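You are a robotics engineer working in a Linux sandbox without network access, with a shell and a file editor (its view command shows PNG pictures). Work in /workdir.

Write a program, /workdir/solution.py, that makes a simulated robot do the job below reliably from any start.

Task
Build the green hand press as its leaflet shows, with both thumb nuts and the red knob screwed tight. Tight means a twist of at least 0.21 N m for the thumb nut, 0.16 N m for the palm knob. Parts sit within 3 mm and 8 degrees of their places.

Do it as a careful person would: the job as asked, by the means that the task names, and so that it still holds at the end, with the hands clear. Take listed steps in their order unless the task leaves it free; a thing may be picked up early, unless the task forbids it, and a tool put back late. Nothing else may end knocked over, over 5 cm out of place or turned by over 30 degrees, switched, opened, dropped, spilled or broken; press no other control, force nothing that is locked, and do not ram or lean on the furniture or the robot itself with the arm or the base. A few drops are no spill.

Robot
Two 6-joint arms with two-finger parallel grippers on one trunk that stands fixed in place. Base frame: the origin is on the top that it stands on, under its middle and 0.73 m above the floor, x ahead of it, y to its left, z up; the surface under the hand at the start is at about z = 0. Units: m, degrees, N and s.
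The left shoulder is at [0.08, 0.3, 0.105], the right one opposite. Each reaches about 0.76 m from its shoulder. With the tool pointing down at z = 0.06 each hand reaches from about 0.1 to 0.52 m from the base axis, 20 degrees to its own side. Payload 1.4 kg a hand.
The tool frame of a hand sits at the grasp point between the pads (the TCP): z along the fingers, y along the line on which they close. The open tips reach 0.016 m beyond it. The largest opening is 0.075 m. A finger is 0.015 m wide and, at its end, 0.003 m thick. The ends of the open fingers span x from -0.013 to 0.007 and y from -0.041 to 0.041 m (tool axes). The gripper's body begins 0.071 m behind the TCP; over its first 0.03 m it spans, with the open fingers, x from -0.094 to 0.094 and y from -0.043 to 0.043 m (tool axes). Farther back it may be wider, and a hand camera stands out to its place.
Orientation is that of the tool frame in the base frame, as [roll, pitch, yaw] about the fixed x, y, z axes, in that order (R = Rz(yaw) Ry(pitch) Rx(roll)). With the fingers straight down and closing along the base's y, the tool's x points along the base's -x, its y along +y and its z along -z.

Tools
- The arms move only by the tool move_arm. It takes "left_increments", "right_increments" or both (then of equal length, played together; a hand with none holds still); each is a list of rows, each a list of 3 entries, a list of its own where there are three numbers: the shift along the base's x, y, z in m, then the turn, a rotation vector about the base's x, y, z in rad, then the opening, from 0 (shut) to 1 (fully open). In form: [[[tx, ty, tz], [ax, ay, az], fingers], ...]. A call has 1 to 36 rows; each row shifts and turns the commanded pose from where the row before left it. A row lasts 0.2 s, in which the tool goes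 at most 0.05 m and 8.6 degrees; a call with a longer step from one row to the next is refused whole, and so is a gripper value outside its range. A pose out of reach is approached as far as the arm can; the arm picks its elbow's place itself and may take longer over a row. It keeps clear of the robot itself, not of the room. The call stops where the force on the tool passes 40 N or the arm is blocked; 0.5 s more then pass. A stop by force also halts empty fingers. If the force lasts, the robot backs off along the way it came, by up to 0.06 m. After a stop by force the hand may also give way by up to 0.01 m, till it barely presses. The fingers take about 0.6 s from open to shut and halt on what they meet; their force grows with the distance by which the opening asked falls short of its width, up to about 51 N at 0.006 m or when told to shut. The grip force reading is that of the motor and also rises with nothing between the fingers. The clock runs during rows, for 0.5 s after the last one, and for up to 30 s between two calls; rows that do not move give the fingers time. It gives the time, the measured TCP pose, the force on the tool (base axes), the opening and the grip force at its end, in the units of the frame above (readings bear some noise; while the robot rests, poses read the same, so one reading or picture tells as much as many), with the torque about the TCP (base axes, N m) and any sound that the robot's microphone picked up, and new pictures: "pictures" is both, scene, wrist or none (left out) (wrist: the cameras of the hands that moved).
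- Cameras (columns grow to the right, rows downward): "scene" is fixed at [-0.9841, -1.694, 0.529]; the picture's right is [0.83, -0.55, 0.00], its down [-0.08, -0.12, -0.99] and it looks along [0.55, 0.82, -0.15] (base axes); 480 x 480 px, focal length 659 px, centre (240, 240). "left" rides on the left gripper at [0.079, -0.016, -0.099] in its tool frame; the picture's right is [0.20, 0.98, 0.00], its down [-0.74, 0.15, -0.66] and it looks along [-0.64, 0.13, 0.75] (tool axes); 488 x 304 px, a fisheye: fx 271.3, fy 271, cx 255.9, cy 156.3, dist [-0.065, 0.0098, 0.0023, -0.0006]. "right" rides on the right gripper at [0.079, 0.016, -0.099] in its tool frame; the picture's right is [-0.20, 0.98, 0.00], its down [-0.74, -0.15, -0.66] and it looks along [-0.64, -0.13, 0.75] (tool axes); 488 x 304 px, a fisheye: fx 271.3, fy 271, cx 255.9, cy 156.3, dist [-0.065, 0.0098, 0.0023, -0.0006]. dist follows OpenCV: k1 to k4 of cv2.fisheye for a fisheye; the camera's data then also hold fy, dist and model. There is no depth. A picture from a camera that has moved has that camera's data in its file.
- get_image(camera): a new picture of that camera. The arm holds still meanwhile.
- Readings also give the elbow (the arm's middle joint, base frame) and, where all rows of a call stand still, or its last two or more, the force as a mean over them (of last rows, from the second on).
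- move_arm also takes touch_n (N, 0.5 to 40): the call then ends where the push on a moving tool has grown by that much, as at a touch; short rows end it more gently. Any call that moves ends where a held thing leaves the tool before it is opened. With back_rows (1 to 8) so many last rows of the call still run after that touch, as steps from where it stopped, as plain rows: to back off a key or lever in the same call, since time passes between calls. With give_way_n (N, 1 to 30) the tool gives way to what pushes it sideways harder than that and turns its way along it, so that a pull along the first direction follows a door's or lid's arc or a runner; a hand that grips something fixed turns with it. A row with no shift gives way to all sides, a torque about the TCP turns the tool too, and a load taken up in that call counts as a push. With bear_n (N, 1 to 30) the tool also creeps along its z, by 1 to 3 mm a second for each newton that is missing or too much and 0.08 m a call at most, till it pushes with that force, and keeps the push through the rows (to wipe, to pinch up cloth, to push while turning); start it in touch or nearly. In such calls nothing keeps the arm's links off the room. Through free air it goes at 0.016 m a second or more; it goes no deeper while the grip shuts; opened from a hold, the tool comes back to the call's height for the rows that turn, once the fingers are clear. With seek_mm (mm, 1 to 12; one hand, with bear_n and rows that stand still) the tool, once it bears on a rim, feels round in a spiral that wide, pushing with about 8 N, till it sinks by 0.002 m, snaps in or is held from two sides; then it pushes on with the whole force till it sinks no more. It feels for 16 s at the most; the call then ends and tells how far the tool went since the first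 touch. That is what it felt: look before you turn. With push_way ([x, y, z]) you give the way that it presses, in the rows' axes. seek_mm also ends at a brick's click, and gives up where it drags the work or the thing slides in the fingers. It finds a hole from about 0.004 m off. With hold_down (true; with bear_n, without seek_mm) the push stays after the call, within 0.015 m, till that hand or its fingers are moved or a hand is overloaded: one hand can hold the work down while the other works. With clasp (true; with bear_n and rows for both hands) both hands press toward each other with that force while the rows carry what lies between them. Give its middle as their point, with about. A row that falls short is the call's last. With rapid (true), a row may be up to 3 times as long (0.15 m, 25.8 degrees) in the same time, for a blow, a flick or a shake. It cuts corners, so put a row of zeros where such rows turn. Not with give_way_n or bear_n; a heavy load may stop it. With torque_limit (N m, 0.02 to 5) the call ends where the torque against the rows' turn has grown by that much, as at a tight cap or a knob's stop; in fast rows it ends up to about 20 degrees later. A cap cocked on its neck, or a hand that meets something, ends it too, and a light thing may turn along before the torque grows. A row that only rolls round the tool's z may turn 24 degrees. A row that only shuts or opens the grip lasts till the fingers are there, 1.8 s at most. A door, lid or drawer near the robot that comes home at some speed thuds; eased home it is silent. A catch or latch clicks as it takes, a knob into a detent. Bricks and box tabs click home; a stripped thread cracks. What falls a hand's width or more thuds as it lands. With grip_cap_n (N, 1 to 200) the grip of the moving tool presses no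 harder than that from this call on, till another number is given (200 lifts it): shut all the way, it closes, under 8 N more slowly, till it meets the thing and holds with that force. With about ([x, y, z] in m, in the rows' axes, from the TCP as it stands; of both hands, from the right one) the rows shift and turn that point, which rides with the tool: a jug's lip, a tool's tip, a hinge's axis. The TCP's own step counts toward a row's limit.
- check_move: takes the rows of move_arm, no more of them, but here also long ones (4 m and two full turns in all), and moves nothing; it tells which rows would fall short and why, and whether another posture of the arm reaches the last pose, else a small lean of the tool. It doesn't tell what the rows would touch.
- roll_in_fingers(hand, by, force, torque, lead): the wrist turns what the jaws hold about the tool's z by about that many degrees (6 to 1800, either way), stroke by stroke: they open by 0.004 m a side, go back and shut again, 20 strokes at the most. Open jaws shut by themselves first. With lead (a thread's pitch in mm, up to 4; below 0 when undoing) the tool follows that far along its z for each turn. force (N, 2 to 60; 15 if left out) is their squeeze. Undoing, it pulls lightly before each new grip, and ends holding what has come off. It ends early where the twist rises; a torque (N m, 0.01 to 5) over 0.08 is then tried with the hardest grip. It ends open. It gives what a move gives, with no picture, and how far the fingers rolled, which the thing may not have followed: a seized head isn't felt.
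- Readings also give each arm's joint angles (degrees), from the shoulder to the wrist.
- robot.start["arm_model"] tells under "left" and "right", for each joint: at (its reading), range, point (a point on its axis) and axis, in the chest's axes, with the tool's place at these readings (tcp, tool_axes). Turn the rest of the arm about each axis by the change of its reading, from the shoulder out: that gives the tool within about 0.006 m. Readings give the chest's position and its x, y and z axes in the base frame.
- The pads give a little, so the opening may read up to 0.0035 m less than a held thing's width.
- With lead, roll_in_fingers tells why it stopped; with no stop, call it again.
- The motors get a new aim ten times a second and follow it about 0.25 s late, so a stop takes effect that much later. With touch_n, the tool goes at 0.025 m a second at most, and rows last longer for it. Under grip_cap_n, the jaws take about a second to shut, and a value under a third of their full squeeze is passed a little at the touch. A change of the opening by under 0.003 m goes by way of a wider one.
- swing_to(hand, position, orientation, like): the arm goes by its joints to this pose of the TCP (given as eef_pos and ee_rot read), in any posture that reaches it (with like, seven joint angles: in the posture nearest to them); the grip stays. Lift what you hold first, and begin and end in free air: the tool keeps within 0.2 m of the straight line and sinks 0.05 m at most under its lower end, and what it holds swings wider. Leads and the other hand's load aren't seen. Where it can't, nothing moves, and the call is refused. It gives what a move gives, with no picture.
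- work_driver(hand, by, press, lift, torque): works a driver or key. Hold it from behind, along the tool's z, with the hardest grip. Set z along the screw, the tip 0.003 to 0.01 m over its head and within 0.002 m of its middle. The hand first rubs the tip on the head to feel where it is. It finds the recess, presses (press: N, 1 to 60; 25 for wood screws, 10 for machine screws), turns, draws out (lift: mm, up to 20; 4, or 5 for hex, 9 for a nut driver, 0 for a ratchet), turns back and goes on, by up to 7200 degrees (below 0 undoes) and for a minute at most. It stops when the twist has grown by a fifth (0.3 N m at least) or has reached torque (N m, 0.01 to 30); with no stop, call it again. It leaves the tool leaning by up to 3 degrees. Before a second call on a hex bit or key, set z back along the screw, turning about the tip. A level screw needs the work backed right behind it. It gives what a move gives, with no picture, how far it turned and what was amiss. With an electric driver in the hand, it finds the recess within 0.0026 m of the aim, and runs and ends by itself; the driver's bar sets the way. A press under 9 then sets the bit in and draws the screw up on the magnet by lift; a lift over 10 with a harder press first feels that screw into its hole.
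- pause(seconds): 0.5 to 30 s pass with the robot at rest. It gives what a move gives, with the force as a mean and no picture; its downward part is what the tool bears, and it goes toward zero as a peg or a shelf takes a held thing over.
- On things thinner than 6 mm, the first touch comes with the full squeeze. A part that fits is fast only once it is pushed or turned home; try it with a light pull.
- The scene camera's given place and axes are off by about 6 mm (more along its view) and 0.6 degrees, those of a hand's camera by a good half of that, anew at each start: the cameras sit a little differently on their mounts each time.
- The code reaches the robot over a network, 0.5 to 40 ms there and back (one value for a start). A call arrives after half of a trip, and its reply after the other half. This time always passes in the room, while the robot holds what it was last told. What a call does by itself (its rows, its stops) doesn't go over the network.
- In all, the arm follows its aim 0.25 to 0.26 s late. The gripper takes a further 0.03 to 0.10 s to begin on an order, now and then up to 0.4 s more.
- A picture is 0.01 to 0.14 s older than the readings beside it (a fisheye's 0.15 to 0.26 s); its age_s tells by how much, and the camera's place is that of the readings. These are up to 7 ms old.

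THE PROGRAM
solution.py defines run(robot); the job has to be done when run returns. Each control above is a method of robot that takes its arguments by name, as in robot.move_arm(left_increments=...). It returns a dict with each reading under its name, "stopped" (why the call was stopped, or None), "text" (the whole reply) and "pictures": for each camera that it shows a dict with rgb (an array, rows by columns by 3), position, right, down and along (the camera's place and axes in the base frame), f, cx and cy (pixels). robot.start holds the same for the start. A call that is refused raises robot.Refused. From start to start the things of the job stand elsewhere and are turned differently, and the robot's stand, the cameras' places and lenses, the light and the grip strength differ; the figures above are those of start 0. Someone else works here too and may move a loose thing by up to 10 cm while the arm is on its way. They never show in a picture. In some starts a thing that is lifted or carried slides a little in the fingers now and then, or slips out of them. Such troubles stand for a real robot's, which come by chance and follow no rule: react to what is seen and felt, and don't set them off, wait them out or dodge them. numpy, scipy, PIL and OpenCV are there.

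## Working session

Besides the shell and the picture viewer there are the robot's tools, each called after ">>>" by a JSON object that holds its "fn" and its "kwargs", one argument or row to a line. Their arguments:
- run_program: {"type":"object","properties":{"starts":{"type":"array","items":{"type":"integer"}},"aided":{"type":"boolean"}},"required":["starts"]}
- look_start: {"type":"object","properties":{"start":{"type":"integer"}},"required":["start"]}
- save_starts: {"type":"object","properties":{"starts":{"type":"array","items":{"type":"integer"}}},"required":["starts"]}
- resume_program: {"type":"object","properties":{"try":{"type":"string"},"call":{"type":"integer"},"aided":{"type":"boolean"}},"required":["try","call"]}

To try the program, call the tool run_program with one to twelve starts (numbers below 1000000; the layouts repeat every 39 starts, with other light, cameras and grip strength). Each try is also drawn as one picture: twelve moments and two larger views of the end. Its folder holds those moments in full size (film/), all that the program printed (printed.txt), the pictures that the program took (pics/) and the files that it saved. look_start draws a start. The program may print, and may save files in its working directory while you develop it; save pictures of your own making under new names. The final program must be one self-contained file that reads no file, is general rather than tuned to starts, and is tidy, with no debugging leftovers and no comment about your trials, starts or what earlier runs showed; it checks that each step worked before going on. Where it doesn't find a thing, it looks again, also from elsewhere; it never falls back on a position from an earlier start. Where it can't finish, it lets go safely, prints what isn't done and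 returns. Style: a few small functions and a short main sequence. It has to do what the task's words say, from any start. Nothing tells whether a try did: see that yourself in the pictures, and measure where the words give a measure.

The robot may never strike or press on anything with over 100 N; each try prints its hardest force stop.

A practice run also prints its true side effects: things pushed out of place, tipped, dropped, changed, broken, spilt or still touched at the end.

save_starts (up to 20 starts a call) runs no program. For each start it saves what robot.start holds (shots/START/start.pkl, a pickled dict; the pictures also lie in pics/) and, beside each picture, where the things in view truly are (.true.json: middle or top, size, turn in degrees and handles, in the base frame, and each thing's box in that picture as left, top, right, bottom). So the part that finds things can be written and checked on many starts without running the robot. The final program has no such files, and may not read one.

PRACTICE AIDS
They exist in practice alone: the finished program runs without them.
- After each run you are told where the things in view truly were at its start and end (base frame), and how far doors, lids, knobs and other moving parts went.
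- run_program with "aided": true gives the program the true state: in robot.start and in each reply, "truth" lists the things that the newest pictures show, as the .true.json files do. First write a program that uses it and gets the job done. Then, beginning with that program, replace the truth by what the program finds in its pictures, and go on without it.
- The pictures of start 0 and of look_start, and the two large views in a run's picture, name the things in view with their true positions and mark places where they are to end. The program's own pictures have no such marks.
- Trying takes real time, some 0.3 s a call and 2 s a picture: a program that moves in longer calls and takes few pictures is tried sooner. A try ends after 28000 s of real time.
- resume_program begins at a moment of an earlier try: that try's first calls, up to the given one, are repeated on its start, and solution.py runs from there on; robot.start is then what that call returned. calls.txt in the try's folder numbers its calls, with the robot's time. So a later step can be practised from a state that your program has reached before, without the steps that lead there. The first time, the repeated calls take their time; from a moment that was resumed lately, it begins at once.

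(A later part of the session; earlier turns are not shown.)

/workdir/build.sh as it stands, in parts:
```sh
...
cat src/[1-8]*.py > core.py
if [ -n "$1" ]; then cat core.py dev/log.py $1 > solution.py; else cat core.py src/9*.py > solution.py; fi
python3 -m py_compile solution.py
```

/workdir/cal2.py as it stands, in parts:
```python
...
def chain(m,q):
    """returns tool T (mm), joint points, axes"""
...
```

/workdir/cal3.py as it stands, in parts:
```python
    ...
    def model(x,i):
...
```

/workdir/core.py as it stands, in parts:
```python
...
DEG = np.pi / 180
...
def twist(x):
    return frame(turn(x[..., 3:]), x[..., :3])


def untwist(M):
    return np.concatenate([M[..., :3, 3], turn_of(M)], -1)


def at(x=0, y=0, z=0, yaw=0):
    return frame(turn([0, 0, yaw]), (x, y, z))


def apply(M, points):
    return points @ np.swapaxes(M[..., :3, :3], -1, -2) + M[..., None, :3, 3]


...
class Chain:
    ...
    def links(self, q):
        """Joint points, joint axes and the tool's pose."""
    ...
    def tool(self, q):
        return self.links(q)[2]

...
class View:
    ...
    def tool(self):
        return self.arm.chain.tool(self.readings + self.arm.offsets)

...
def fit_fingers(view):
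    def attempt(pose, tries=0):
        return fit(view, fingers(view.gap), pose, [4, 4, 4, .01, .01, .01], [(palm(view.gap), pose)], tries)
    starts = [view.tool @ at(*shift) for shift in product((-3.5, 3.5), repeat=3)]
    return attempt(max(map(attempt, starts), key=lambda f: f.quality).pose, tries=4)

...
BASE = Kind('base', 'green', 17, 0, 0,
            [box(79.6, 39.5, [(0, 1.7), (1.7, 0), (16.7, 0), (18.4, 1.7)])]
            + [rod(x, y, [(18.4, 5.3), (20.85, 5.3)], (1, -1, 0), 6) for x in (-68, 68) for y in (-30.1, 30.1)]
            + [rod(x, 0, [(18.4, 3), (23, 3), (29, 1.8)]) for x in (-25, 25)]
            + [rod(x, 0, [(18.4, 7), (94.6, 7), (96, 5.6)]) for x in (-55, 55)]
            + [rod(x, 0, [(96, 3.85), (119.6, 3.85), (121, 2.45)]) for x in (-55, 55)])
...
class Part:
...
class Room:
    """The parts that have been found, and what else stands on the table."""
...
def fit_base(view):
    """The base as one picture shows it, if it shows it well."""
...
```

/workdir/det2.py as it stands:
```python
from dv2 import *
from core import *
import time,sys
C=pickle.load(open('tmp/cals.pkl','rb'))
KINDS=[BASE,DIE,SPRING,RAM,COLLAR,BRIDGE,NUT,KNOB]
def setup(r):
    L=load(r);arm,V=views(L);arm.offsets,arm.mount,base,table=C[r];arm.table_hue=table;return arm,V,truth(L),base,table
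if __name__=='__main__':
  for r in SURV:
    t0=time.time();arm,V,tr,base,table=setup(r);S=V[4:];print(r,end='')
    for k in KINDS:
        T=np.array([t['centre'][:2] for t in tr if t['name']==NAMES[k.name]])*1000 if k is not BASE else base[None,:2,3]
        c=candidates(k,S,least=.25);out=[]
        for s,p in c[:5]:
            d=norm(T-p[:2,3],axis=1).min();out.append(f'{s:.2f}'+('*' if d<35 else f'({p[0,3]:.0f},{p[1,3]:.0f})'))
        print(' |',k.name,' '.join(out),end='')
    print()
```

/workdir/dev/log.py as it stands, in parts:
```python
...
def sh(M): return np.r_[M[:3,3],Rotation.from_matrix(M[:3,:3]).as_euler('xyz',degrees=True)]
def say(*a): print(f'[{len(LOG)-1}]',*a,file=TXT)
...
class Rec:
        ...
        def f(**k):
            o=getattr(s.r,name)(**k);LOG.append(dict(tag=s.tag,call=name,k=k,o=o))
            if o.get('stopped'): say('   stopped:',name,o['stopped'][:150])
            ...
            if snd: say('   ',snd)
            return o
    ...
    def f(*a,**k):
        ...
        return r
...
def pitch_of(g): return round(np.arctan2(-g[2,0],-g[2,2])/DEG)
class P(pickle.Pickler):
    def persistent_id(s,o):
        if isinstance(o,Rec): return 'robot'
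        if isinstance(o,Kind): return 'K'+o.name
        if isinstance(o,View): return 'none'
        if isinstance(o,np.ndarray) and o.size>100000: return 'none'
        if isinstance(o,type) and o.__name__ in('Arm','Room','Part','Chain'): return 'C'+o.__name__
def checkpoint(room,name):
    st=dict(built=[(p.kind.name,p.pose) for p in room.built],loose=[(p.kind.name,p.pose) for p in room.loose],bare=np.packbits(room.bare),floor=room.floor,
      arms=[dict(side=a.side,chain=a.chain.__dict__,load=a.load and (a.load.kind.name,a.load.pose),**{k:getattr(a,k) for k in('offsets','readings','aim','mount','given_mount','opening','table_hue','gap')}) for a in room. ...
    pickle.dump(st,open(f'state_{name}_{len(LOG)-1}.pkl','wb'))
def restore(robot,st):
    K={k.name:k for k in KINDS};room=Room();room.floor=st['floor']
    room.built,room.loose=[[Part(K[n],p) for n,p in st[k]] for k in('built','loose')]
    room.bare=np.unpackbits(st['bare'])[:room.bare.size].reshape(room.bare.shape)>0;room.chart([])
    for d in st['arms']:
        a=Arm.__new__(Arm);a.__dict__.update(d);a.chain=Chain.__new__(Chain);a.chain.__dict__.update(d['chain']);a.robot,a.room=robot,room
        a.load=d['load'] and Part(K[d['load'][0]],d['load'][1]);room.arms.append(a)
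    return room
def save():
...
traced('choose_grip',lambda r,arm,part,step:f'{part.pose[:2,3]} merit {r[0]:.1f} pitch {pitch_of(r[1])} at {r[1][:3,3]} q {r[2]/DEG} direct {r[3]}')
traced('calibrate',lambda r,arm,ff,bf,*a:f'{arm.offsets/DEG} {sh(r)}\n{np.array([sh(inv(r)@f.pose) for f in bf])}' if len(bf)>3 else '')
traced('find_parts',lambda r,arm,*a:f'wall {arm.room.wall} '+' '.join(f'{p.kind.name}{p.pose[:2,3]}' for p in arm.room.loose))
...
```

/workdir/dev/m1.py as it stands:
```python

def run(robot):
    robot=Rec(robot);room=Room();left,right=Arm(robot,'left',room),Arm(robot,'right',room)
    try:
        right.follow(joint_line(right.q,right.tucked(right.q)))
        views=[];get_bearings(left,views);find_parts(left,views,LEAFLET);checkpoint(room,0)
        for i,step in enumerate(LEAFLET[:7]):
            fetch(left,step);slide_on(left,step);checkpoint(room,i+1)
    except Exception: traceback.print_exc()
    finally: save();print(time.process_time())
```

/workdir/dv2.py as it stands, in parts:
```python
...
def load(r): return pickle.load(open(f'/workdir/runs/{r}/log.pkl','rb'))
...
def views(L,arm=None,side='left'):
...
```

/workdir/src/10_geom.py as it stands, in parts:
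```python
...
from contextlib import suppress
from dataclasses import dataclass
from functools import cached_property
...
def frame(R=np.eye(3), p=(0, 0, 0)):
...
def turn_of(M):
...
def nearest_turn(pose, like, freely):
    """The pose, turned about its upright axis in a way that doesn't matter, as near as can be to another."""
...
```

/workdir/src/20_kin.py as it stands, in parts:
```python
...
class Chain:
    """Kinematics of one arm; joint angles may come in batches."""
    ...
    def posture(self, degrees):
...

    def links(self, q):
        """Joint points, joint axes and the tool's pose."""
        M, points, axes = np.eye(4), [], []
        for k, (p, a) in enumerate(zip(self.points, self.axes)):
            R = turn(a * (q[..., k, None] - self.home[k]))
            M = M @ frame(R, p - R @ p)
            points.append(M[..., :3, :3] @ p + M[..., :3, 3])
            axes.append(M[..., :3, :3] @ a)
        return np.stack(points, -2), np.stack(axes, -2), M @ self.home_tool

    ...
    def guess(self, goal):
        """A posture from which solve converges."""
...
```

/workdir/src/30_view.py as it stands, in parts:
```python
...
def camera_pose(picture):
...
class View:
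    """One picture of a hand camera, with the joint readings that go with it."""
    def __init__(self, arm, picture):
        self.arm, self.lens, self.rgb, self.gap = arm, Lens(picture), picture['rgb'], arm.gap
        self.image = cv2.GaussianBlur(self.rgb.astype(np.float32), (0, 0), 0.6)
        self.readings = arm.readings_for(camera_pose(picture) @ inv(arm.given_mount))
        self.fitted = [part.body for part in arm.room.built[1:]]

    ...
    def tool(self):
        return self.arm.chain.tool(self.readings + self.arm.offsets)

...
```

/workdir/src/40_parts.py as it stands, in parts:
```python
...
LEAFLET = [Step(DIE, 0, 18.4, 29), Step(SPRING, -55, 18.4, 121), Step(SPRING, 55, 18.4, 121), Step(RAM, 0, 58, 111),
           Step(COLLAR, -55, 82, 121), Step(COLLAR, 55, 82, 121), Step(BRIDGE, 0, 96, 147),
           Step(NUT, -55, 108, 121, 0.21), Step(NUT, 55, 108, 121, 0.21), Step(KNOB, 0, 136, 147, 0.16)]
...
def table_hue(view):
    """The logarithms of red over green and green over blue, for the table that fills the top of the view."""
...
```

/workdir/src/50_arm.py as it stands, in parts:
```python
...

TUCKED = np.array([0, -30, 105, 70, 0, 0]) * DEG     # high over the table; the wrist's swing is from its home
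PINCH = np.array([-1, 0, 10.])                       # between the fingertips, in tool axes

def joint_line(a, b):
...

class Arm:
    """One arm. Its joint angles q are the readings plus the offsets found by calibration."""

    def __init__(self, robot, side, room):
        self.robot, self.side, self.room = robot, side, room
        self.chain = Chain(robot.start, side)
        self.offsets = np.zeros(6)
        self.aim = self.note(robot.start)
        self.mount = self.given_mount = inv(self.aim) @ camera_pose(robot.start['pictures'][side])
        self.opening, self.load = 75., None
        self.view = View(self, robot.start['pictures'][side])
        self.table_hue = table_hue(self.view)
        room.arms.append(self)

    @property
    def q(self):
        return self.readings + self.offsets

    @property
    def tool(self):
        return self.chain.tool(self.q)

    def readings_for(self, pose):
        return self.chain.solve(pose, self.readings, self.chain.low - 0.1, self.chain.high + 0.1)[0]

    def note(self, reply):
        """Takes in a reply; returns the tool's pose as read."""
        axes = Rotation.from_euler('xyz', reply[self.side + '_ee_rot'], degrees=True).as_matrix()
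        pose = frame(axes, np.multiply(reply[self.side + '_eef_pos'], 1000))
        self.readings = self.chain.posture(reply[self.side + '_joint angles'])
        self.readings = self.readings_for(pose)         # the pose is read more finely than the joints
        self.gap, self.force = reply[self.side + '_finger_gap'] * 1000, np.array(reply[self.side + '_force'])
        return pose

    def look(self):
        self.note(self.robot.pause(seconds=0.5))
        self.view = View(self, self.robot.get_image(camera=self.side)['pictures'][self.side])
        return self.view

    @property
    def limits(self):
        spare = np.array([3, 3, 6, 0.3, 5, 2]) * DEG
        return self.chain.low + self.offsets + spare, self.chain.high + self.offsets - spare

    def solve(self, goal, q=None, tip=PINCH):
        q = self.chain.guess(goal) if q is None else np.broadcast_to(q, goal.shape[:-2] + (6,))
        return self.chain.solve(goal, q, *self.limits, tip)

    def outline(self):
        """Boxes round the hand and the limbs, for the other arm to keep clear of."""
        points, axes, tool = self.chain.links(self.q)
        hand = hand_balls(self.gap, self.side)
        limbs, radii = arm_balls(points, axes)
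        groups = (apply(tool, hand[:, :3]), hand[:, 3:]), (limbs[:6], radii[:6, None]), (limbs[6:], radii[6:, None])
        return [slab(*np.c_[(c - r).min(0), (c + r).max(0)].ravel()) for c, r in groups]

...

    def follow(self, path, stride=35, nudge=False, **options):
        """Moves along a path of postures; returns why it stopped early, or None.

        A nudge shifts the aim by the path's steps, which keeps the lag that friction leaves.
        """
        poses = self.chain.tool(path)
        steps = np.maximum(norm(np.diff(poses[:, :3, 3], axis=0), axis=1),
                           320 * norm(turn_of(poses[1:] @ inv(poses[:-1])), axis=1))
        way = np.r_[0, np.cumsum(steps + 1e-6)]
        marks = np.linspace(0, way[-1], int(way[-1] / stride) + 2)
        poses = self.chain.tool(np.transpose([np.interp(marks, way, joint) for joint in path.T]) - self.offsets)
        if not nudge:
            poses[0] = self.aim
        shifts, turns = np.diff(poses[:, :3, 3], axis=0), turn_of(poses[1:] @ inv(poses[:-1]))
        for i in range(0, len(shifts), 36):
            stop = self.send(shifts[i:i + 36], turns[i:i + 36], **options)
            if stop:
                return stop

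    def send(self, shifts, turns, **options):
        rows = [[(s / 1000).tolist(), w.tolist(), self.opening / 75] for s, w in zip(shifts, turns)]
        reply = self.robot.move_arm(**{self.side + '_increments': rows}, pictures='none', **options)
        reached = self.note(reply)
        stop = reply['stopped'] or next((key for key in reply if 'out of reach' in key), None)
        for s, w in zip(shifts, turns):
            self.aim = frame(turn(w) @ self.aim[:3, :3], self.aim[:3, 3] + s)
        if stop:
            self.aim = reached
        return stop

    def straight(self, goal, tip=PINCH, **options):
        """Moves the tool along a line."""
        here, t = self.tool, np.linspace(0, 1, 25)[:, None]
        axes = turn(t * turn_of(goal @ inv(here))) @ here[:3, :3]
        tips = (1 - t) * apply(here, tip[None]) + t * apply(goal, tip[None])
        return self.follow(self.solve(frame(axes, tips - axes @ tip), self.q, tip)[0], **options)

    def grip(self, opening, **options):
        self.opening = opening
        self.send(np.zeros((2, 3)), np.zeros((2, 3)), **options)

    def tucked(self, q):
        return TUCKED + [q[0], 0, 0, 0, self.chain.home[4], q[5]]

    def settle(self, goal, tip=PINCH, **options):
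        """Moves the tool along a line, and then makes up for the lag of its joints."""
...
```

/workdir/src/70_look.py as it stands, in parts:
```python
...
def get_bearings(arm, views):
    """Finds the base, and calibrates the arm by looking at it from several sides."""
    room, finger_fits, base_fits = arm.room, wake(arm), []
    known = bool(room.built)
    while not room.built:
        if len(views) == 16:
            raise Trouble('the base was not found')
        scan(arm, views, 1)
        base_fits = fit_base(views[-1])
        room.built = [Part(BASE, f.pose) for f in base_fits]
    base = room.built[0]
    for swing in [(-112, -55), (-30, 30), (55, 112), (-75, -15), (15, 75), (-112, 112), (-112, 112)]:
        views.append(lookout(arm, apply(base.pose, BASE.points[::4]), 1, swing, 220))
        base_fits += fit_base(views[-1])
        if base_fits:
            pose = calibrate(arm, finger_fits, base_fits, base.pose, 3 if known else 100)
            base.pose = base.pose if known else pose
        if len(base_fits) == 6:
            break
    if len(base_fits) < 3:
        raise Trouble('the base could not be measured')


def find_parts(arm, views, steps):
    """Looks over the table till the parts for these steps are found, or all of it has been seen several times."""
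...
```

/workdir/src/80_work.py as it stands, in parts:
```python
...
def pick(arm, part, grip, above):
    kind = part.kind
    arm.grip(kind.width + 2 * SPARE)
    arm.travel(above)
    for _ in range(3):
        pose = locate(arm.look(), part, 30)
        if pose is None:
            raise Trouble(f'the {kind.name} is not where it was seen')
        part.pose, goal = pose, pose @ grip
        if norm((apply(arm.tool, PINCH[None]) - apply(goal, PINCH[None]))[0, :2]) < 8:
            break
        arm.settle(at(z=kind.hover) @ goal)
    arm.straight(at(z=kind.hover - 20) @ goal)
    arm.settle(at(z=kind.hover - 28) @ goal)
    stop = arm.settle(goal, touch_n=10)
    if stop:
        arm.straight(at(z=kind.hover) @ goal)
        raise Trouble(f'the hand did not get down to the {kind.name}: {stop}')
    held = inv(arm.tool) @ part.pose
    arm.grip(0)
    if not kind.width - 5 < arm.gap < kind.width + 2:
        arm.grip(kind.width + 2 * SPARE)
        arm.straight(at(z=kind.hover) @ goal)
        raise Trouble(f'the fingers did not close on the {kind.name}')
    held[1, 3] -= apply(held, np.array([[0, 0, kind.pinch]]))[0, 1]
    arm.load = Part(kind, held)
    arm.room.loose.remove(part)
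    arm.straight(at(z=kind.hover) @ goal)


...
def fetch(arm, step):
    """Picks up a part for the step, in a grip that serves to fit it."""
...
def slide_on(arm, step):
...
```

```bash
cd /workdir; export OMP_NUM_THREADS=1; cat > cal5.py <<'E'
from det2 import *
import core,os
def scales(fits, jitter):
    spreads = [inv(f.firmness + 1e-3 * np.eye(6)) + np.diag(np.square(jitter)) for f in fits]
    return inv(np.linalg.cholesky(spreads)), inv([f.M for f in fits])
def cal(arm,finger_fits,base_fits,first,model,extra):
    hand_scales, hands = scales(finger_fits, [.2, .2, .2, .003, .003, .003])
    base_scales, bases = scales(base_fits, [.8, .8, .8, .004, .004, .004])
    readings = np.array([f.view.readings for f in base_fits])
    spread = np.array([2.5 * DEG] * 6 + [3.5] * 3 + [0.5 * DEG] * 3 + [100, 100, 1]+list(extra))
    def unpack(x):
        x = x * spread
        return model(arm,readings,x[:6],x[15:])@arm.given_mount @ twist(x[6:12]),arm.given_mount @ twist(x[6:12]), at(*first[:2, 3] + x[12:14], 0, np.arctan2(first[1, 0], first[0, 0]) + x[14])
    def misses(x):
        cameras, mount, base = unpack(x)
        return np.r_[x, (hand_scales @ untwist(hands @ inv(mount))[..., None]).ravel(),(base_scales @ untwist(bases @ inv(cameras) @ base)[..., None]).ravel()]
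    x = least_squares(misses, np.zeros(len(spread)), loss='soft_l1').x
    s=least_squares(misses, x, loss='cauchy', f_scale=2)
    cameras,mount,base=unpack(s.x);x=s.x*spread
    return s.cost,x[:6]/DEG,x[15:],base,np.array([sh(inv(base)@c@f.M) for c,f in zip(cameras,base_fits)])
def joint(arm,q,o,e): return at(z=e[0])@arm.chain.tool(q+o)
def mix(arm,q,o,e):
    T=arm.chain.tool(q+o);T[:,:3,3]+=e[1]*(arm.chain.tool(q)[:,:3,3]-T[:,:3,3]);return at(z=e[0])@T
def flex(arm,q,o,e):
    p,a,T=arm.chain.links(q);g=np.array([0,0,-1.]);w=lambda c,k:(np.cross(c-p[:,k],g)*a[:,k]).sum(1)/300
    c=apply(T,np.array([[-44,0,-90.]]))[:,0];d=np.zeros_like(q)
    d[:,1]=e[1]*(w(c,1)+w(p[:,2],1)+w(p[:,3],1));d[:,2]=e[2]*(w(c,2)+w(p[:,3],2));d[:,3]=e[3]*w(c,3);d[:,4]=e[4]*w(c,4)
    return at(z=e[0])@arm.chain.tool(q+o+d)
def data(r):
    L=load(r);arm,V=views(L);FF=[fit_fingers(v) for v in V[1:3]];arm.mount=inv(FF[1].M)
    if r in C: arm.offsets,_,b,_=C[r]
    else: arm.offsets=np.array([0,.34,-1,-2.4,-1,-1.1])*DEG;b=at(363.4,184.9,0,np.pi/2)
    arm.room.built=[Part(BASE,b)];return arm,FF,sum([fit_base(v) for v in V[4:]],[]),b
if __name__=='__main__':
  for r in ['012_start0','011_start0','009_start12','009_start13','009_start9']:
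    D=data(r);print(r,len(D[2]))
    for m,e in((joint,[10]),(mix,[10,1]),(flex,[10,.02,.02,.02,.02])):
        c,o,x,b,res=cal(*D,m,e);print(' ',m.__name__,round(c,1),o,x*(1 if m is not flex else [1,57,57,57,57]),b[:2,3],'rms',np.sqrt((res**2).mean(0)))
E
python3 cal5.py
```

```text
012_start0 6
  joint 21.3 [ 0.    0.37 -1.01 -2.41 -0.98 -0.98] [0.13] [363.47 184.91] rms [1.68 0.85 1.27 0.19 0.36 0.19]
  mix 18.0 [-1.05 -0.33 -0.73 -2.   -0.9  -0.93] [-5.32 -0.45] [359.82 176.52] rms [1.59 0.38 1.2  0.16 0.29 0.21]
  flex 21.1 [ 0.    0.43 -1.64 -2.44 -0.99 -0.98] [ 0.37 -0.04  0.38 -0.12  0.17] [363.36 184.93] rms [1.74 0.82 1.2  0.19 0.37 0.19]
011_start0 6
  joint 18.8 [-0.    0.72 -0.92 -2.78 -0.86 -0.78] [2.7] [364.61 185.8 ] rms [3.   0.45 0.87 0.12 0.33 0.12]
  mix 18.6 [ 0.45  0.46 -0.79 -2.65 -0.83 -0.75] [ 1.6  -0.14] [365.91 188.35] rms [3.09 0.46 0.93 0.12 0.32 0.12]
  flex 15.6 [-0.   -0.43  0.18 -2.53 -0.78 -0.64] [ 2.18  0.24 -0.31 -1.07  2.46] [362.12 185.96] rms [1.65 0.55 0.63 0.15 0.29 0.13]
009_start12 3
  joint 15.1 [-0.01  0.03 -0.51  5.44  2.26 -0.05] [-4.7] [281.87 142.74] rms [0.19 0.89 1.16 0.63 0.53 0.45]
  mix 15.1 [-0.02 -0.18 -0.33  5.48  2.29 -0.04] [-4.79  0.05] [281.85 142.57] rms [0.18 0.85 1.24 0.62 0.52 0.45]
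  flex 14.8 [-0.01 -0.35 -0.25  5.54  2.33 -0.03] [-5.12  0.41 -0.28  0.21  0.71] [282.31 142.97] rms [0.22 0.75 1.02 0.62 0.55 0.44]
009_start13 3
  joint 16.3 [-0.01  0.49 -0.55  3.65  0.13  1.02] [-1.71] [336.72 137.75] rms [0.25 0.53 1.53 0.34 0.21 0.29]
  mix 14.2 [-1.1   1.5  -1.57  3.55 -0.07  0.31] [-0.56 -0.66] [332.16 128.12] rms [0.26 1.15 0.67 0.3  0.2  0.33]
  flex 14.8 [-0.01 -0.97 -0.3   3.52  0.26  1.05] [-1.27  1.12 -0.1   0.36  1.31] [337.18 138.33] rms [0.13 0.41 1.09 0.4  0.11 0.29]
009_start9 3
  joint 12.2 [-0.01  0.12 -1.35  0.92  3.38  0.71] [-4.96] [304.44 145.88] rms [0.3  1.46 0.8  0.25 0.55 0.19]
  mix 12.0 [ 0.88  0.18 -1.02  0.53  3.4   0.5 ] [-2.44  0.2 ] [306.46 147.57] rms [0.23 1.92 0.8  0.22 0.53 0.21]
  flex 11.1 [-0.01 -0.71 -0.98  0.74  3.47  0.73] [-4.59  0.72 -0.21  0.7   1.32] [304.96 146.07] rms [0.25 1.27 0.5  0.25 0.46 0.2 ]
```

```bash
cd /workdir; export OMP_NUM_THREADS=1
python3 - <<'E'
s=open('src/20_kin.py').read()
s=s.replace('''    def links(self, q):''','''    def corrected(self, offsets, shift):
        """The chain of an arm whose joints are off by offsets, and whose tool at home is off by shift."""
        true = copy(self)
        true.home = self.home - offsets
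        shift = shift + (self.home_tool - true.tool(self.home))[:3, 3]
        true.points, true.home_tool = self.points + shift, at(*shift) @ self.home_tool
        return true

    def links(self, q):''')
open('src/20_kin.py','w').write(s)
s=open('src/10_geom.py').read()
s=s.replace("from dataclasses","from copy import copy\nfrom dataclasses")
open('src/10_geom.py','w').write(s)
s=open('src/30_view.py').read()
s=s.replace("self.readings + self.arm.offsets","self.q").replace("self.readings = arm.readings_for(","self.q = arm.posture_for(")
open('src/30_view.py','w').write(s)
s=open('src/40_parts.py').read()
a=s.index("    readings = np.array");
s=s[:a]+'''    postures = np.array([f.view.q for f in base_fits])
    spread = np.r_[np.array([.7, 1, 1, 3, 3, 3]) * DEG, [3] * 3, [3.5] * 3, [0.5 * DEG] * 3, doubt, doubt, doubt / 200]

    def unpack(x):
        offsets, shift, mount, (dx, dy, yaw) = np.split(x * spread, [6, 9, 15])
        base = at(*first[:2, 3] + [dx, dy], 0, np.arctan2(first[1, 0], first[0, 0]) + yaw)
        return arm.as_read.corrected(offsets, shift), arm.given_mount @ twist(mount), base

    def misses(x):
        chain, mount, base = unpack(x)
        return np.r_[x, (hand_scales @ untwist(hands @ inv(mount))[..., None]).ravel(),
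                     (base_scales @ untwist(bases @ inv(chain.tool(postures) @ mount) @ base)[..., None]).ravel()]

    x = least_squares(misses, 0 * spread, loss='soft_l1').x
    arm.chain, arm.mount, base = unpack(least_squares(misses, x, loss='cauchy', f_scale=2).x)
    return base


'''
open('src/40_parts.py','w').write(s)
s=open('src/50_arm.py').read()
a=s.index("class Arm:");b=s.index("    def outline")
s=s[:a]+'''class Arm:
    """One arm. Postures are joint angles as read; poses are true ones, once the arm is calibrated."""

    def __init__(self, robot, side, room):
        self.robot, self.side, self.room = robot, side, room
        self.chain = self.as_read = Chain(robot.start, side)
        self.limits = self.chain.low + SPARE_TRAVEL, self.chain.high - SPARE_TRAVEL
        self.aim, self.lag = self.note(robot.start), np.zeros(6)
        self.mount = self.given_mount = inv(self.aim) @ camera_pose(robot.start['pictures'][side])
        self.opening, self.load = 75., None
        self.view = View(self, robot.start['pictures'][side])
        self.table_hue = table_hue(self.view)
        room.arms.append(self)

    @property
    def tool(self):
        return self.chain.tool(self.q)

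    def posture_for(self, pose):
        return self.as_read.solve(pose, self.q, self.chain.low - 0.1, self.chain.high + 0.1)[0]

    def note(self, reply):
        """Takes in a reply; returns the tool's pose as read."""
        axes = Rotation.from_euler('xyz', reply[self.side + '_ee_rot'], degrees=True).as_matrix()
        pose = frame(axes, np.multiply(reply[self.side + '_eef_pos'], 1000))
        self.q = self.chain.posture(reply[self.side + '_joint angles'])
        self.q = self.posture_for(pose)         # the pose is read more finely than the joints
        self.gap, self.force = reply[self.side + '_finger_gap'] * 1000, np.array(reply[self.side + '_force'])
        return pose

    def look(self):
        self.note(self.robot.pause(seconds=0.5))
        self.view = View(self, self.robot.get_image(camera=self.side)['pictures'][self.side])
        return self.view

    def solve(self, goal, q=None, tip=PINCH):
        q = self.chain.guess(goal) if q is None else np.broadcast_to(q, goal.shape[:-2] + (6,))
        return self.chain.solve(goal, q, *self.limits, tip)

'''+s[b:]
s=s.replace("PINCH = np","SPARE_TRAVEL = np.array([3, 3, 6, 0.4, 5, 2]) * DEG  # kept from the joints' limits\nLAG = np.array([.13, .25, .25, .25, .45, .6]) * DEG  # by which friction makes a joint trail its aim\nPINCH = np")
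s=s.replace("np.array([0, -30, 105, 70, 0, 0]) * DEG     # high over the table; the wrist's swing is from its home","np.array([0, -30, 105, 70, 90, 0]) * DEG    # high over the table").replace("[q[0], 0, 0, 0, self.chain.home[4], q[5]]","[q[0], 0, 0, 0, 0, q[5]]")
a=s.index("    def follow(");b=s.index("    def straight")
s=s[:a]+'''    def follow(self, path, stride=35, nudge=False, **options):
        """Moves along a path of postures; returns why it stopped early, or None.

        A nudge keeps the lead that the aim now has over the tool, to bear a load or a push.
        """
        poses = self.chain.tool(path)
        steps = np.maximum(norm(np.diff(poses[:, :3, 3], axis=0), axis=1),
                           340 * norm(turn_of(poses[1:] @ inv(poses[:-1])), axis=1))
        way = np.r_[0, np.cumsum(steps + 1e-6)]
        marks = np.linspace(0, way[-1], int(way[-1] / stride) + 2)
        path = np.transpose([np.interp(marks, way, joint) for joint in path.T])
        lead = self.posture_for(self.aim) - self.q - self.lag if nudge else 0
        lags = LAG * np.clip(np.diff(path, axis=0) / (0.04 * DEG), -1, 1)
        aims, self.lag = self.as_read.tool(np.clip(path[1:] + lags + lead, self.chain.low, self.chain.high)), lags[-1]
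        for i in range(0, len(aims), 30):
            stop = self.send([*aims[i:i + 30], *[aims[-1]] * 3 * (i + 30 >= len(aims))], **options)
            if stop:
                return stop

    def send(self, aims, **options):
        rows = []
        for aim in aims:
            rows.append([((aim - self.aim)[:3, 3] / 1000).tolist(), turn_of(aim @ inv(self.aim)).tolist(), self.opening / 75])
            self.aim = aim
        reply = self.robot.move_arm(**{self.side + '_increments': rows}, pictures='none', **options)
        reached = self.note(reply)
        stop = reply['stopped'] or next((key for key in reply if 'out of reach' in key), None)
        if stop:
            self.aim, self.lag = reached, np.zeros(6)
        return stop

'''+s[b:]
s=s.replace("self.send(np.zeros((2, 3)), np.zeros((2, 3)), **options)","self.send([self.aim] * 2, **options)")
open('src/50_arm.py','w').write(s)
s=open('src/70_look.py').read()
s=s.replace("3 if known else 100","0.1 if known else 100")
open('src/70_look.py','w').write(s)
s=open('src/80_work.py').read()
s=s.replace('''    arm.straight(at(z=kind.hover - 20) @ goal)
    arm.settle(at(z=kind.hover - 28) @ goal)
''','''    arm.settle(at(z=kind.hover - 24) @ goal)
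''').replace("        part.pose, goal = pose, pose @ grip\n","        part.pose, goal = pose, pose @ grip\n")
s=s.replace("        part.pose, goal","        pose = nearest_turn(pose, arm.tool @ inv(grip), kind.round)\n        part.pose, goal")
open('src/80_work.py','w').write(s)
s=open('dev/log.py').read()
s=s.replace("{arm.offsets/DEG}","{(arm.as_read.home-arm.chain.home)/DEG}").replace("chain=a.chain.__dict__,","chain=a.chain.__dict__,as_read=a.as_read.__dict__,").replace("('offsets','readings','aim',","('q','lag','limits','aim',")
s=s.replace("a.chain=Chain.__new__(Chain);a.chain.__dict__.update(d['chain']);","a.chain,a.as_read=Chain.__new__(Chain),Chain.__new__(Chain);a.chain.__dict__.update(d['chain']);a.as_read.__dict__.update(d['as_read']);")
a=s.index("class P(");b=s.index("def checkpoint");s=s[:a]+s[b:]
s+='''
_straight=Arm.straight
def straight(s,goal,tip=PINCH,**k):
    d0=(apply(s.tool,tip[None])-apply(goal,tip[None]))[0];r=_straight(s,goal,tip,**k)
    if VERBOSE: say('    line',-d0,'left',(apply(s.tool,tip[None])-apply(goal,tip[None]))[0],turn_of(s.tool@inv(goal))/DEG,'F',s.force)
    return r
Arm.straight=straight;VERBOSE=True
'''
open('dev/log.py','w').write(s)
open('dev/m1.py','w').write('''
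def run(robot):
    robot=Rec(robot);room=Room();left,right=Arm(robot,'left',room),Arm(robot,'right',room)
    try:
        right.follow(joint_line(right.q,right.tucked(right.q)))
        views=[];get_bearings(left,views);find_parts(left,views,LEAFLET);checkpoint(room,0)
        for i,step in enumerate(LEAFLET[:7]):
            fetch(left,step);slide_on(left,step);checkpoint(room,i+1)
    except Exception: traceback.print_exc(limit=-3)
    finally: save();print(time.process_time())
''')
E
./build.sh dev/m1.py
```

```text
(no output)
```

>>> {"fn": "run_program", "kwargs": {
  "starts": [3]
}}

```text
start 3: the program ran to its end; ended at 280 s after 180 calls; force stops 0; side effects: cp spring1 is still touched; picture: runs/013_start3/film.png
truly, at the start (base frame, m): brass die middle [0.411, 0.416, 0.008], turned -171.0 degrees; press ram middle [0.455, 0.293, 0.045], turned -108.0 degrees; press bridge middle [0.467, 0.009, 0.006], turned 69.0 degrees; return spring middle [0.258, 0.424, 0.025], turned -34.0 degrees; stop collar middle [0.277, 0.167, 0.006], turned 154.0 degrees; return spring middle [0.247, 0.296, 0.025], turned 141.0 degrees; stop collar middle [0.157, 0.193, 0.006], turned -45.0 degrees; thumb nut middle [0.426, 0.164, 0.007], turned 12.0 degrees; thumb nut middle [0.294, 0.028, 0.007], turned -142.0 degrees; palm knob middle [0.293, -0.115, 0.015], turned 149.0 degrees; separator drum middle [0.455, -0.254, 0.031], turned -86.0 degrees; orange rotor middle [0.273, -0.262, 0.013], turned -70.0 degrees; rotor nut middle [0.243, -0.357, 0.007], turned 90.0 degrees; catch cup middle [0.468, -0.482, 0.028], turned 90.0 degrees; gate rest middle [0.238, -0.452, 0.007], turned 0.0 degrees; hand press leaflet middle [0.626, 0.162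, 0.133], turned -93.0 degrees
truly, at the end (base frame, m): brass die middle [0.347, 0.191, 0.037], turned 89.0 degrees; press ram middle [0.455, 0.293, 0.045], turned -108.0 degrees; press bridge middle [0.467, 0.009, 0.006], turned 69.0 degrees; return spring middle [0.258, 0.424, 0.025], turned -34.0 degrees; stop collar middle [0.277, 0.167, 0.006], turned 154.0 degrees; return spring middle [0.346, 0.136, 0.12], turned -156.0 degrees; stop collar middle [0.157, 0.193, 0.006], turned -45.0 degrees; thumb nut middle [0.426, 0.164, 0.007], turned 12.0 degrees; thumb nut middle [0.294, 0.028, 0.007], turned -142.0 degrees; hand press leaflet middle [0.626, 0.162, 0.133], turned -93.0 degrees; orange rotor middle [0.273, -0.262, 0.013], turned -70.0 degrees; separator drum middle [0.455, -0.254, 0.031], turned -86.0 degrees; rotor nut middle [0.243, -0.357, 0.007], turned 90.0 degrees
Traceback (most recent call last):
  File "solution.py", line 1139, in run
    fetch(left,step);slide_on(left,step);checkpoint(room,i+1)
                     ~~~~~~~~^^^^^^^^^^^
  File "solution.py", line 1064, in slide_on
    raise Trouble(f'the {step.kind.name} did not go on')
<run_path>.Trouble: the spring did not go on
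28.696720864
```

```bash
cd /workdir; cat $(ls -d runs/* | tail -1)/dev.txt | cut -c1-220 | awk '/find_parts/{p=1} p' | head -120
```

```text
[36] find_parts
[36] lookout
[39] lookout
[43] lookout
[47] lookout
[52]  -> find_parts wall 500.0 ram[457.5 292.5] bridge[465.    7.5] die[415.  417.5] knob[ 292.5 -120. ] collar[280.  167.5] collar[160.  192.5] thumb nut[430. 165.] thumb nut[297.5  25. ] spring[245. 310.] spring[265. 4
[52] choose_grip die die
[52]  -> choose_grip [415.  417.5] merit 6.5 pitch 20 at [-4.36  0.   19.55] q [ 17.28  14.85 102.09  44.7   88.33 -12.79] direct True
[52] pick die
[58]   fit die q0.99 n156 moved [ 0.31 -0.6  -1.93  0.05 -0.22 -1.74]
[59]     line [ -1.17   1.3  -23.94] left [-1.38 -0.72 -1.86] [-0.   -0.04 -0.16] F [0.3 0.3 0.2]
[60]     line [1.38 0.72 1.86] left [2.27 0.95 2.01] [ 0.27 -0.13  0.25] F [-1.4 -1.1 -0.4]
[61]     line [-2.27 -0.95 -2.01] left [-2.1  -0.51 -0.  ] [-0.01  0.16 -0.15] F [1.6 0.4 0.2]
[62]     line [2.1  0.51 0.  ] left [1.25 0.1  1.24] [ 0.09 -0.14 -0.12] F [-1.5 -0.5  0.1]
[63]     line [-1.25 -0.1  -1.24] left [-0.35 -0.81 -0.28] [-0.21  0.05  0.38] F [ 0.8 -0.6 -0.1]
[64]     line [  0.35   0.81 -19.22] left [-2.54  0.39 -0.65] [-0.03  0.66 -0.05] F [-0.6 -0.8  3. ]
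[65]     line [ 2.54 -0.39  0.65] left [-1.11 -1.38  0.22] [-0.11  0.36 -0.29] F [0.5 0.5 1.9]
[66]     line [ 1.11  1.38 -0.22] left [ 2.28  2.99 -0.19] [ 0.3  -0.73  0.34] F [-0.5 -0.3  2.4]
[67]     line [-2.28 -2.99  0.19] left [ 5.06 -0.99  2.64] [ 0.02 -0.84 -0.36] F [-1.1 -0.2  0.7]
[68]     line [-5.06  0.99 -2.64] left [-1.58 -0.02  0.52] [-0.12  0.36  0.11] F [0.6 0.7 1. ]
[70]     line [ 2.06 -0.74 43.28] left [-1.46 -2.13  0.76] [ 0.07  0.46 -0.22] F [ 0.2  0.1 -3.6]
[73] sight die
[75]   fit die q0.92 n146 moved [ 0.34  0.34  0.26  0.4  -0.35  0.35]
[75]   fit base q0.93 n111 moved [1.77 0.31 0.76 0.05 0.21 0.09]
[75]  -> sight off [ 1.76 -0.58 92.88  0.11  0.21  0.39] in hand [   0.82    0.35   20.78 -179.45  -19.28  179.75] gap 35.8 F [-1.5  0.4 -4.7]
[76]     line [ 0.57  1.74 -4.01] left [-0.    0.51 -2.38] [-0.04  0.18 -0.2 ] F [-1.9  0.  -2.9]
[77]     line [ 0.   -0.51  2.38] left [ 1.08 -1.31  2.88] [-0.13 -0.56  0.25] F [ 0.9 -0.4 -1.9]
[78]     line [-1.08  1.31 -2.88] left [ 0.1   1.16 -2.1 ] [ 0.06  0.17 -0.3 ] F [-0.2 -0.4 -2.9]
[79]     line [-0.1  -1.16  2.1 ] left [-0.87 -0.02  0.62] [ 0.12 -0.11  0.29] F [ 0.2  0.1 -2.5]
[80]     line [ 0.87  0.02 -0.62] left [ 0.98  0.65 -1.11] [ 0.14 -0.03 -0.13] F [-2.1  0.2 -3. ]
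[81]     line [ -1.05  -0.94 -79.77] left [-1.61  0.34 -0.43] [-0.04  0.29  0.06] F [-0.1 -0.1 -2.4]
[82]     line [ 1.61 -0.34  0.43] left [ 1.15 -0.91  0.32] [ 0.13 -0.02 -0.24] F [-0.3  0.5 -3.1]
[83]     line [-1.15  0.91 -0.32] left [-0.47  0.95  0.17] [ 0.03 -0.    0.36] F [ 1.9  0.  -3.6]
[84]     line [ 0.47 -0.95 -0.17] left [ 0.89 -1.7   1.59] [-0.18 -0.18 -0.38] F [-1.   0.9 -3.5]
[85]     line [-0.89  1.7  -1.59] left [-0.23  1.45  0.27] [-0.05  0.19  0.29] F [ 0.2 -0.9 -2.2]
[85] sight die
[87]   fit die q0.87 n64 moved [ 0.    0.07  0.03 -0.11  0.2   0.02]
[87]   fit base q0.82 n359 moved [ 1.42  1.31  0.81 -0.15  0.33  0.03]
[87]  -> sight off [-1.72  0.97  8.26 -0.49  0.27  0.38] in hand [   0.81    0.42   20.76 -179.55  -19.48  179.73] gap 35.8 F [ 0.4  0.1 -3.3]
[88]     line [-0.96 -1.74 -4.25] left [-1.1  -0.45 -1.18] [ 0.03  0.04 -0.17] F [ 2.2  0.1 -2. ]
[89]     line [1.1  0.45 1.18] left [2.55 0.94 0.43] [-0.09 -0.14  0.3 ] F [-1.5  0.1 -3.1]
[90]     line [-2.55 -0.94 -0.43] left [-1.34 -0.95 -0.69] [ 0.04  0.14 -0.2 ] F [ 0.4 -0.9 -2. ]
[91]     line [1.34 0.95 0.69] left [ 1.84 -0.28  1.44] [-0.1  -0.23  0.03] F [-0.1  0.6 -3.4]
[92]     line [-1.84  0.28 -1.44] left [-1.75 -0.45 -0.49] [ 0.04  0.23 -0.03] F [ 1.3 -0.2 -2.5]
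[92] sight die
[94]   fit die q0.86 n75 moved [ 0.39 -0.2  -0.28  0.2  -0.13 -0.04]
[94]   fit base q0.74 n368 moved [ 0.27  2.58 -0.65  0.04 -0.   -0.31]
[94]  -> sight off [-0.51 -0.89  4.68  0.17 -0.32  0.27] in hand [   0.53    0.23   21.15 -179.36  -19.35  179.77] gap 35.8 F [ 1.8 -0.4 -3.5]
[95]     line [ 0.89 -0.52 -1.68] left [ 0.32 -0.6   0.51] [-0.11 -0.1  -0.16] F [-1.3  0.4 -3.5]
[96]     line [-0.32  0.6  -0.51] left [-0.57  1.06 -1.74] [0.13 0.36 0.39] F [-0.9 -0.3 -3. ]
[97]     line [ 0.57 -1.06  1.74] left [ 1.71 -0.81  2.12] [-0.14 -0.38 -0.26] F [ 0.4 -0.7 -4.9]
[98]     line [-1.71  0.81 -2.12] left [-1.55  0.95 -2.53] [0.12 0.27 0.32] F [ 0.1  0.4 -2.9]
[99]     line [ 1.55 -0.95  2.53] left [ 1.02 -0.56  1.11] [-0.05 -0.49 -0.53] F [ 0.3 -0.2 -3.6]
[99] sight die
[101]   fit die q0.87 n54 moved [ 0.53  0.21 -0.4   0.29 -0.4   0.07]
[101]   fit base q0.80 n356 moved [-0.53  1.72  0.88 -0.23  0.4  -0.41]
[101]  -> sight off [ 0.5   0.62  2.28  0.5  -0.04 -0.36] in hand [   0.17    0.45   21.7  -179.05  -18.94  179.7 ] gap 35.8 F [ 0.3 -0.6 -3.2]
[102]     line [-0.62  0.51  0.22] left [1.1  0.96 0.89] [-0.11 -0.11  0.41] F [ 0.   0.2 -2.8]
[103]     line [-1.1  -0.96 -0.89] left [-2.31 -0.57 -1.68] [ 0.15  0.44 -0.17] F [ 0.4  0.2 -3.2]
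[104]     line [2.31 0.57 1.68] left [ 2.22 -0.33  1.59] [-0.13 -0.4  -0.19] F [ 0.1  0.7 -2.9]
[105]     line [-2.22  0.33 -1.59] left [-3.2  -0.58 -1.77] [ 0.15  0.44 -0.07] F [ 0.6 -0.2 -2.8]
[106]     line [3.2  0.58 1.77] left [3.49 0.77 2.28] [-0.14 -0.39  0.21] F [ 0.3 -0.5 -3.4]
[106] sight die
[108]   fit die q0.78 n61 moved [-0.78  0.36  0.42 -0.38  0.19  0.58]
[108]   fit base q0.77 n342 moved [ 0.72  1.49  0.72 -0.13  0.45 -0.11]
[108]  -> sight off [-0.37  3.57  5.35  0.12  0.11  0.49] in hand [   0.77    0.8    21.05 -179.23  -19.12  179.09] gap 35.8 F [-0.4 -0.1 -3.1]
[109]     line [-3.56 -0.38 -3.36] left [-2.41  0.09 -1.13] [ 0.07  0.36 -0.17] F [ 1.7 -0.7 -2.7]
[110]     line [ 2.41 -0.09  1.13] left [ 0.49  0.66 -0.01] [ 0.02 -0.01  0.35] F [-0.3  0.6 -4.6]
[111]     line [-0.49 -0.66  0.01] left [ 0.21 -0.94  0.68] [ 0.03 -0.02 -0.24] F [-0.9  0.4 -3.5]
[112]     line [-0.21  0.94 -0.68] left [-0.38  0.87 -0.02] [0.04 0.18 0.29] F [ 0.6 -0.5 -2.8]
[113]     line [ 0.38 -0.87  0.02] left [-1.15 -1.75 -0.72] [ 0.03  0.08 -0.28] F [ 0.4  0.5 -3. ]
[114]    stopped: move_arm stopped in row 2 (left hand): the force on the tool changed by as much as was asked; the commanded pose now lies on the row's line, as far along as th
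[114]     line [ 1.17  1.69 -7.88] left [-0.67  0.17  4.84] [-0.28 -0.08 -0.22] F [-1.3  0.7 -1.6]
[114] height_over
[114]  -> height_over [-0.13 -0.66  8.84  0.08 -0.28 -0.22] F [-1.3  0.7 -1.6]
[114] let_go
[116]     line [ -0.   -0.  114.6] left [ 0.63 -1.73 -0.37] [ 0.  -0.  -0.3] F [-0.6  1.   0.3]
[116] choose_grip spring spring
[116]  -> choose_grip [245. 310.] merit 8.4 pitch 0 at [-0.98 -0.17 51.  ] q [  2.53  -7.89 118.56  70.83  90.81   1.52] direct True
[116] choose_grip spring spring
[116]  -> choose_grip [265. 405.] merit 8.4 pitch 0 at [-0.5   0.87 51.  ] q [ 14.47  -6.41 117.26  70.64  90.81 -80.41] direct True
[116] pick spring
[122]   fit spring q0.74 n79 moved [ 1.81  1.61 -0.9   0.03 -0.27 -0.  ]
[123]     line [  1.96 -11.66  -2.44] left [-0.6   0.68 -1.87] [0.04 0.26 0.  ] F [-0.8  0.1  0.9]
[124]     line [ 0.6  -0.68  1.87] left [ 1.52 -0.05  2.02] [-0.13 -0.25  0.1 ] F [ 0.   0.1 -1.1]
[125]     line [-1.52  0.05 -2.02] left [-1.68  0.9  -1.37] [0.25 0.18 0.  ] F [1.  1.4 0.3]
[126]     line [ 1.68 -0.9   1.37] left [ 1.36 -1.2  -0.01] [-0.14 -0.05  0.  ] F [-1.1  0.3 -0.4]
[127]     line [-1.36  1.2   0.01] left [-1.38  1.82 -1.17] [0.05 0.26 0.  ] F [ 0.8 -0.4 -0.4]
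[129]   fit spring q0.70 n79 moved [ 1.74  0.96 -0.74  0.06 -0.22 -0.  ]
[130]     line [  1.36  -0.39 -22.67] left [-0.47 -1.07  0.94] [-0.1  0.3 -0.1] F [-0.6  0.8  0. ]
[131]     line [ 0.47  1.07 -0.94] left [1.4  0.6  0.74] [ 0.06 -0.5   0.  ] F [ 1.  -0.6  0.6]
[132]     line [-1.4  -0.6  -0.74] left [ 0.06 -1.9  -0.33] [-0.09  0.1   0.  ] F [ 0.2  0.  -0.1]
[133]     line [-0.06  1.9   0.33] left [0.64 1.44 0.37] [ 0.24 -0.18  0.  ] F [-0.2  0.2 -0.3]
[134]     line [-0.64 -1.44 -0.37] left [-1.14 -0.76 -0.72] [-0.19  0.19  0.  ] F [-0.2 -0.2 -0.2]
[135]     line [  1.14   0.76 -22.28] left [-1.73  1.11 -1.5 ] [0.01 0.3  0.  ] F [-0.7  0.  -0.2]
[136]     line [ 1.73 -1.11  1.5 ] left [ 3.43 -1.37  2.23] [-0.04 -0.6   0.  ] F [ 0.1 -0.1 -0.5]
[137]     line [-3.43  1.37 -2.23] left [-1.46  1.32 -1.12] [ 0.01  0.4  -0.1 ] F [-0.6 -0.5  1. ]
[138]     line [ 1.46 -1.32  1.12] left [ 0.54 -1.36  1.24] [-0.05 -0.49  0.3 ] F [ 0.   0.3 -0.8]
[139]     line [-0.54  1.36 -1.24] left [-0.57  1.2  -1.03] [ 0.01  0.4  -0.3 ] F [-0.8 -1.3 -0.3]
[141]     line [ 0.52 -1.1  48.28] left [3.33 0.78 1.03] [-0.25 -0.22 -0.1 ] F [-0.3 -0.1 -0.2]
[144] sight spring
[146]   fit spring q0.63 n61 moved [-0.62  0.15  1.08  0.23 -0.8  -0.  ]
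[146]   fit base q0.83 n170 moved [-1.2  -0.49  1.24 -0.07 -0.07 -0.03]
[146]  -> sight off [ 1.75 -3.43 10.98 -3.73 -0.64 -0.05] in hand [  -1.05    0.2    48.89 -179.78    1.2  -170.3 ] gap 17.4 F [-1.4  0.7 -0.7]
[147]     line [-3.84  0.18 -2.99] left [ 0.59 -0.6  -0.87] [-1.35 -2.3   0.12] F [ 0.  -0.3  0.1]
[148]     line [-0.59  0.6   0.87] left [3.08 0.11 0.69] [-1.39 -2.62  0.22] F [-1.5  0.2 -0.4]
[149]     line [-3.08 -0.11 -0.69] left [-0.57 -1.78  0.46] [-1.4  -2.38  0.02] F [ 1.4 -0.3  0. ]
[150]     line [ 0.57  1.78 -0.46] left [2.69 0.76 0.58] [-1.21 -2.26  0.22] F [-1.7  0.3 -0.6]
[151]     line [-2.69 -0.76 -0.58] left [-2.8  -0.9   0.28] [-1.31 -1.98  0.01] F [ 1.4 -1.3  0. ]
[151] sight spring
[153]   fit spring q0.75 n61 moved [ 0.11  0.14  0.44  0.31 -0.54 -0.  ]
[153]   fit base q0.86 n160 moved [-2.34  0.15  1.47 -0.09 -0.04 -0.15]
[153]  -> sight off [-0.72  1.98  8.46 -2.04 -0.39 -0.03] in hand [  -1.17    0.31   48.45 -179.48    1.74 -170.29] gap 17.4 F [1.1 0.4 0.1]
[154]     line [ 2.08 -0.35 -4.45] left [1.08 0.11 0.89] [-0.94 -1.17  0.05] F [-0.9  0.  -0.8]
[155]     line [-1.08 -0.11 -0.89] left [-0.84 -0.7  -0.73] [-0.36 -1.33  0.05] F [ 1.5 -0.5 -0.2]
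[156]     line [0.84 0.7  0.73] left [1.47 1.17 0.19] [-1.02 -1.13  0.15] F [-1.2  1.1 -0.2]
[157]     line [-1.47 -1.17 -0.19] left [-2.3  -0.03 -1.71] [-0.54 -1.25  0.05] F [1.5 0.1 0.9]
[158]     line [2.3  0.03 1.71] left [ 3.15 -1.27  1.59] [-0.89 -1.74  0.26] F [-2.5  0.1 -1. ]
[158] sight spring
[160]   fit spring q0.83 n61 moved [ 0.28  0.06  0.19  0.11 -0.6  -0.  ]
```

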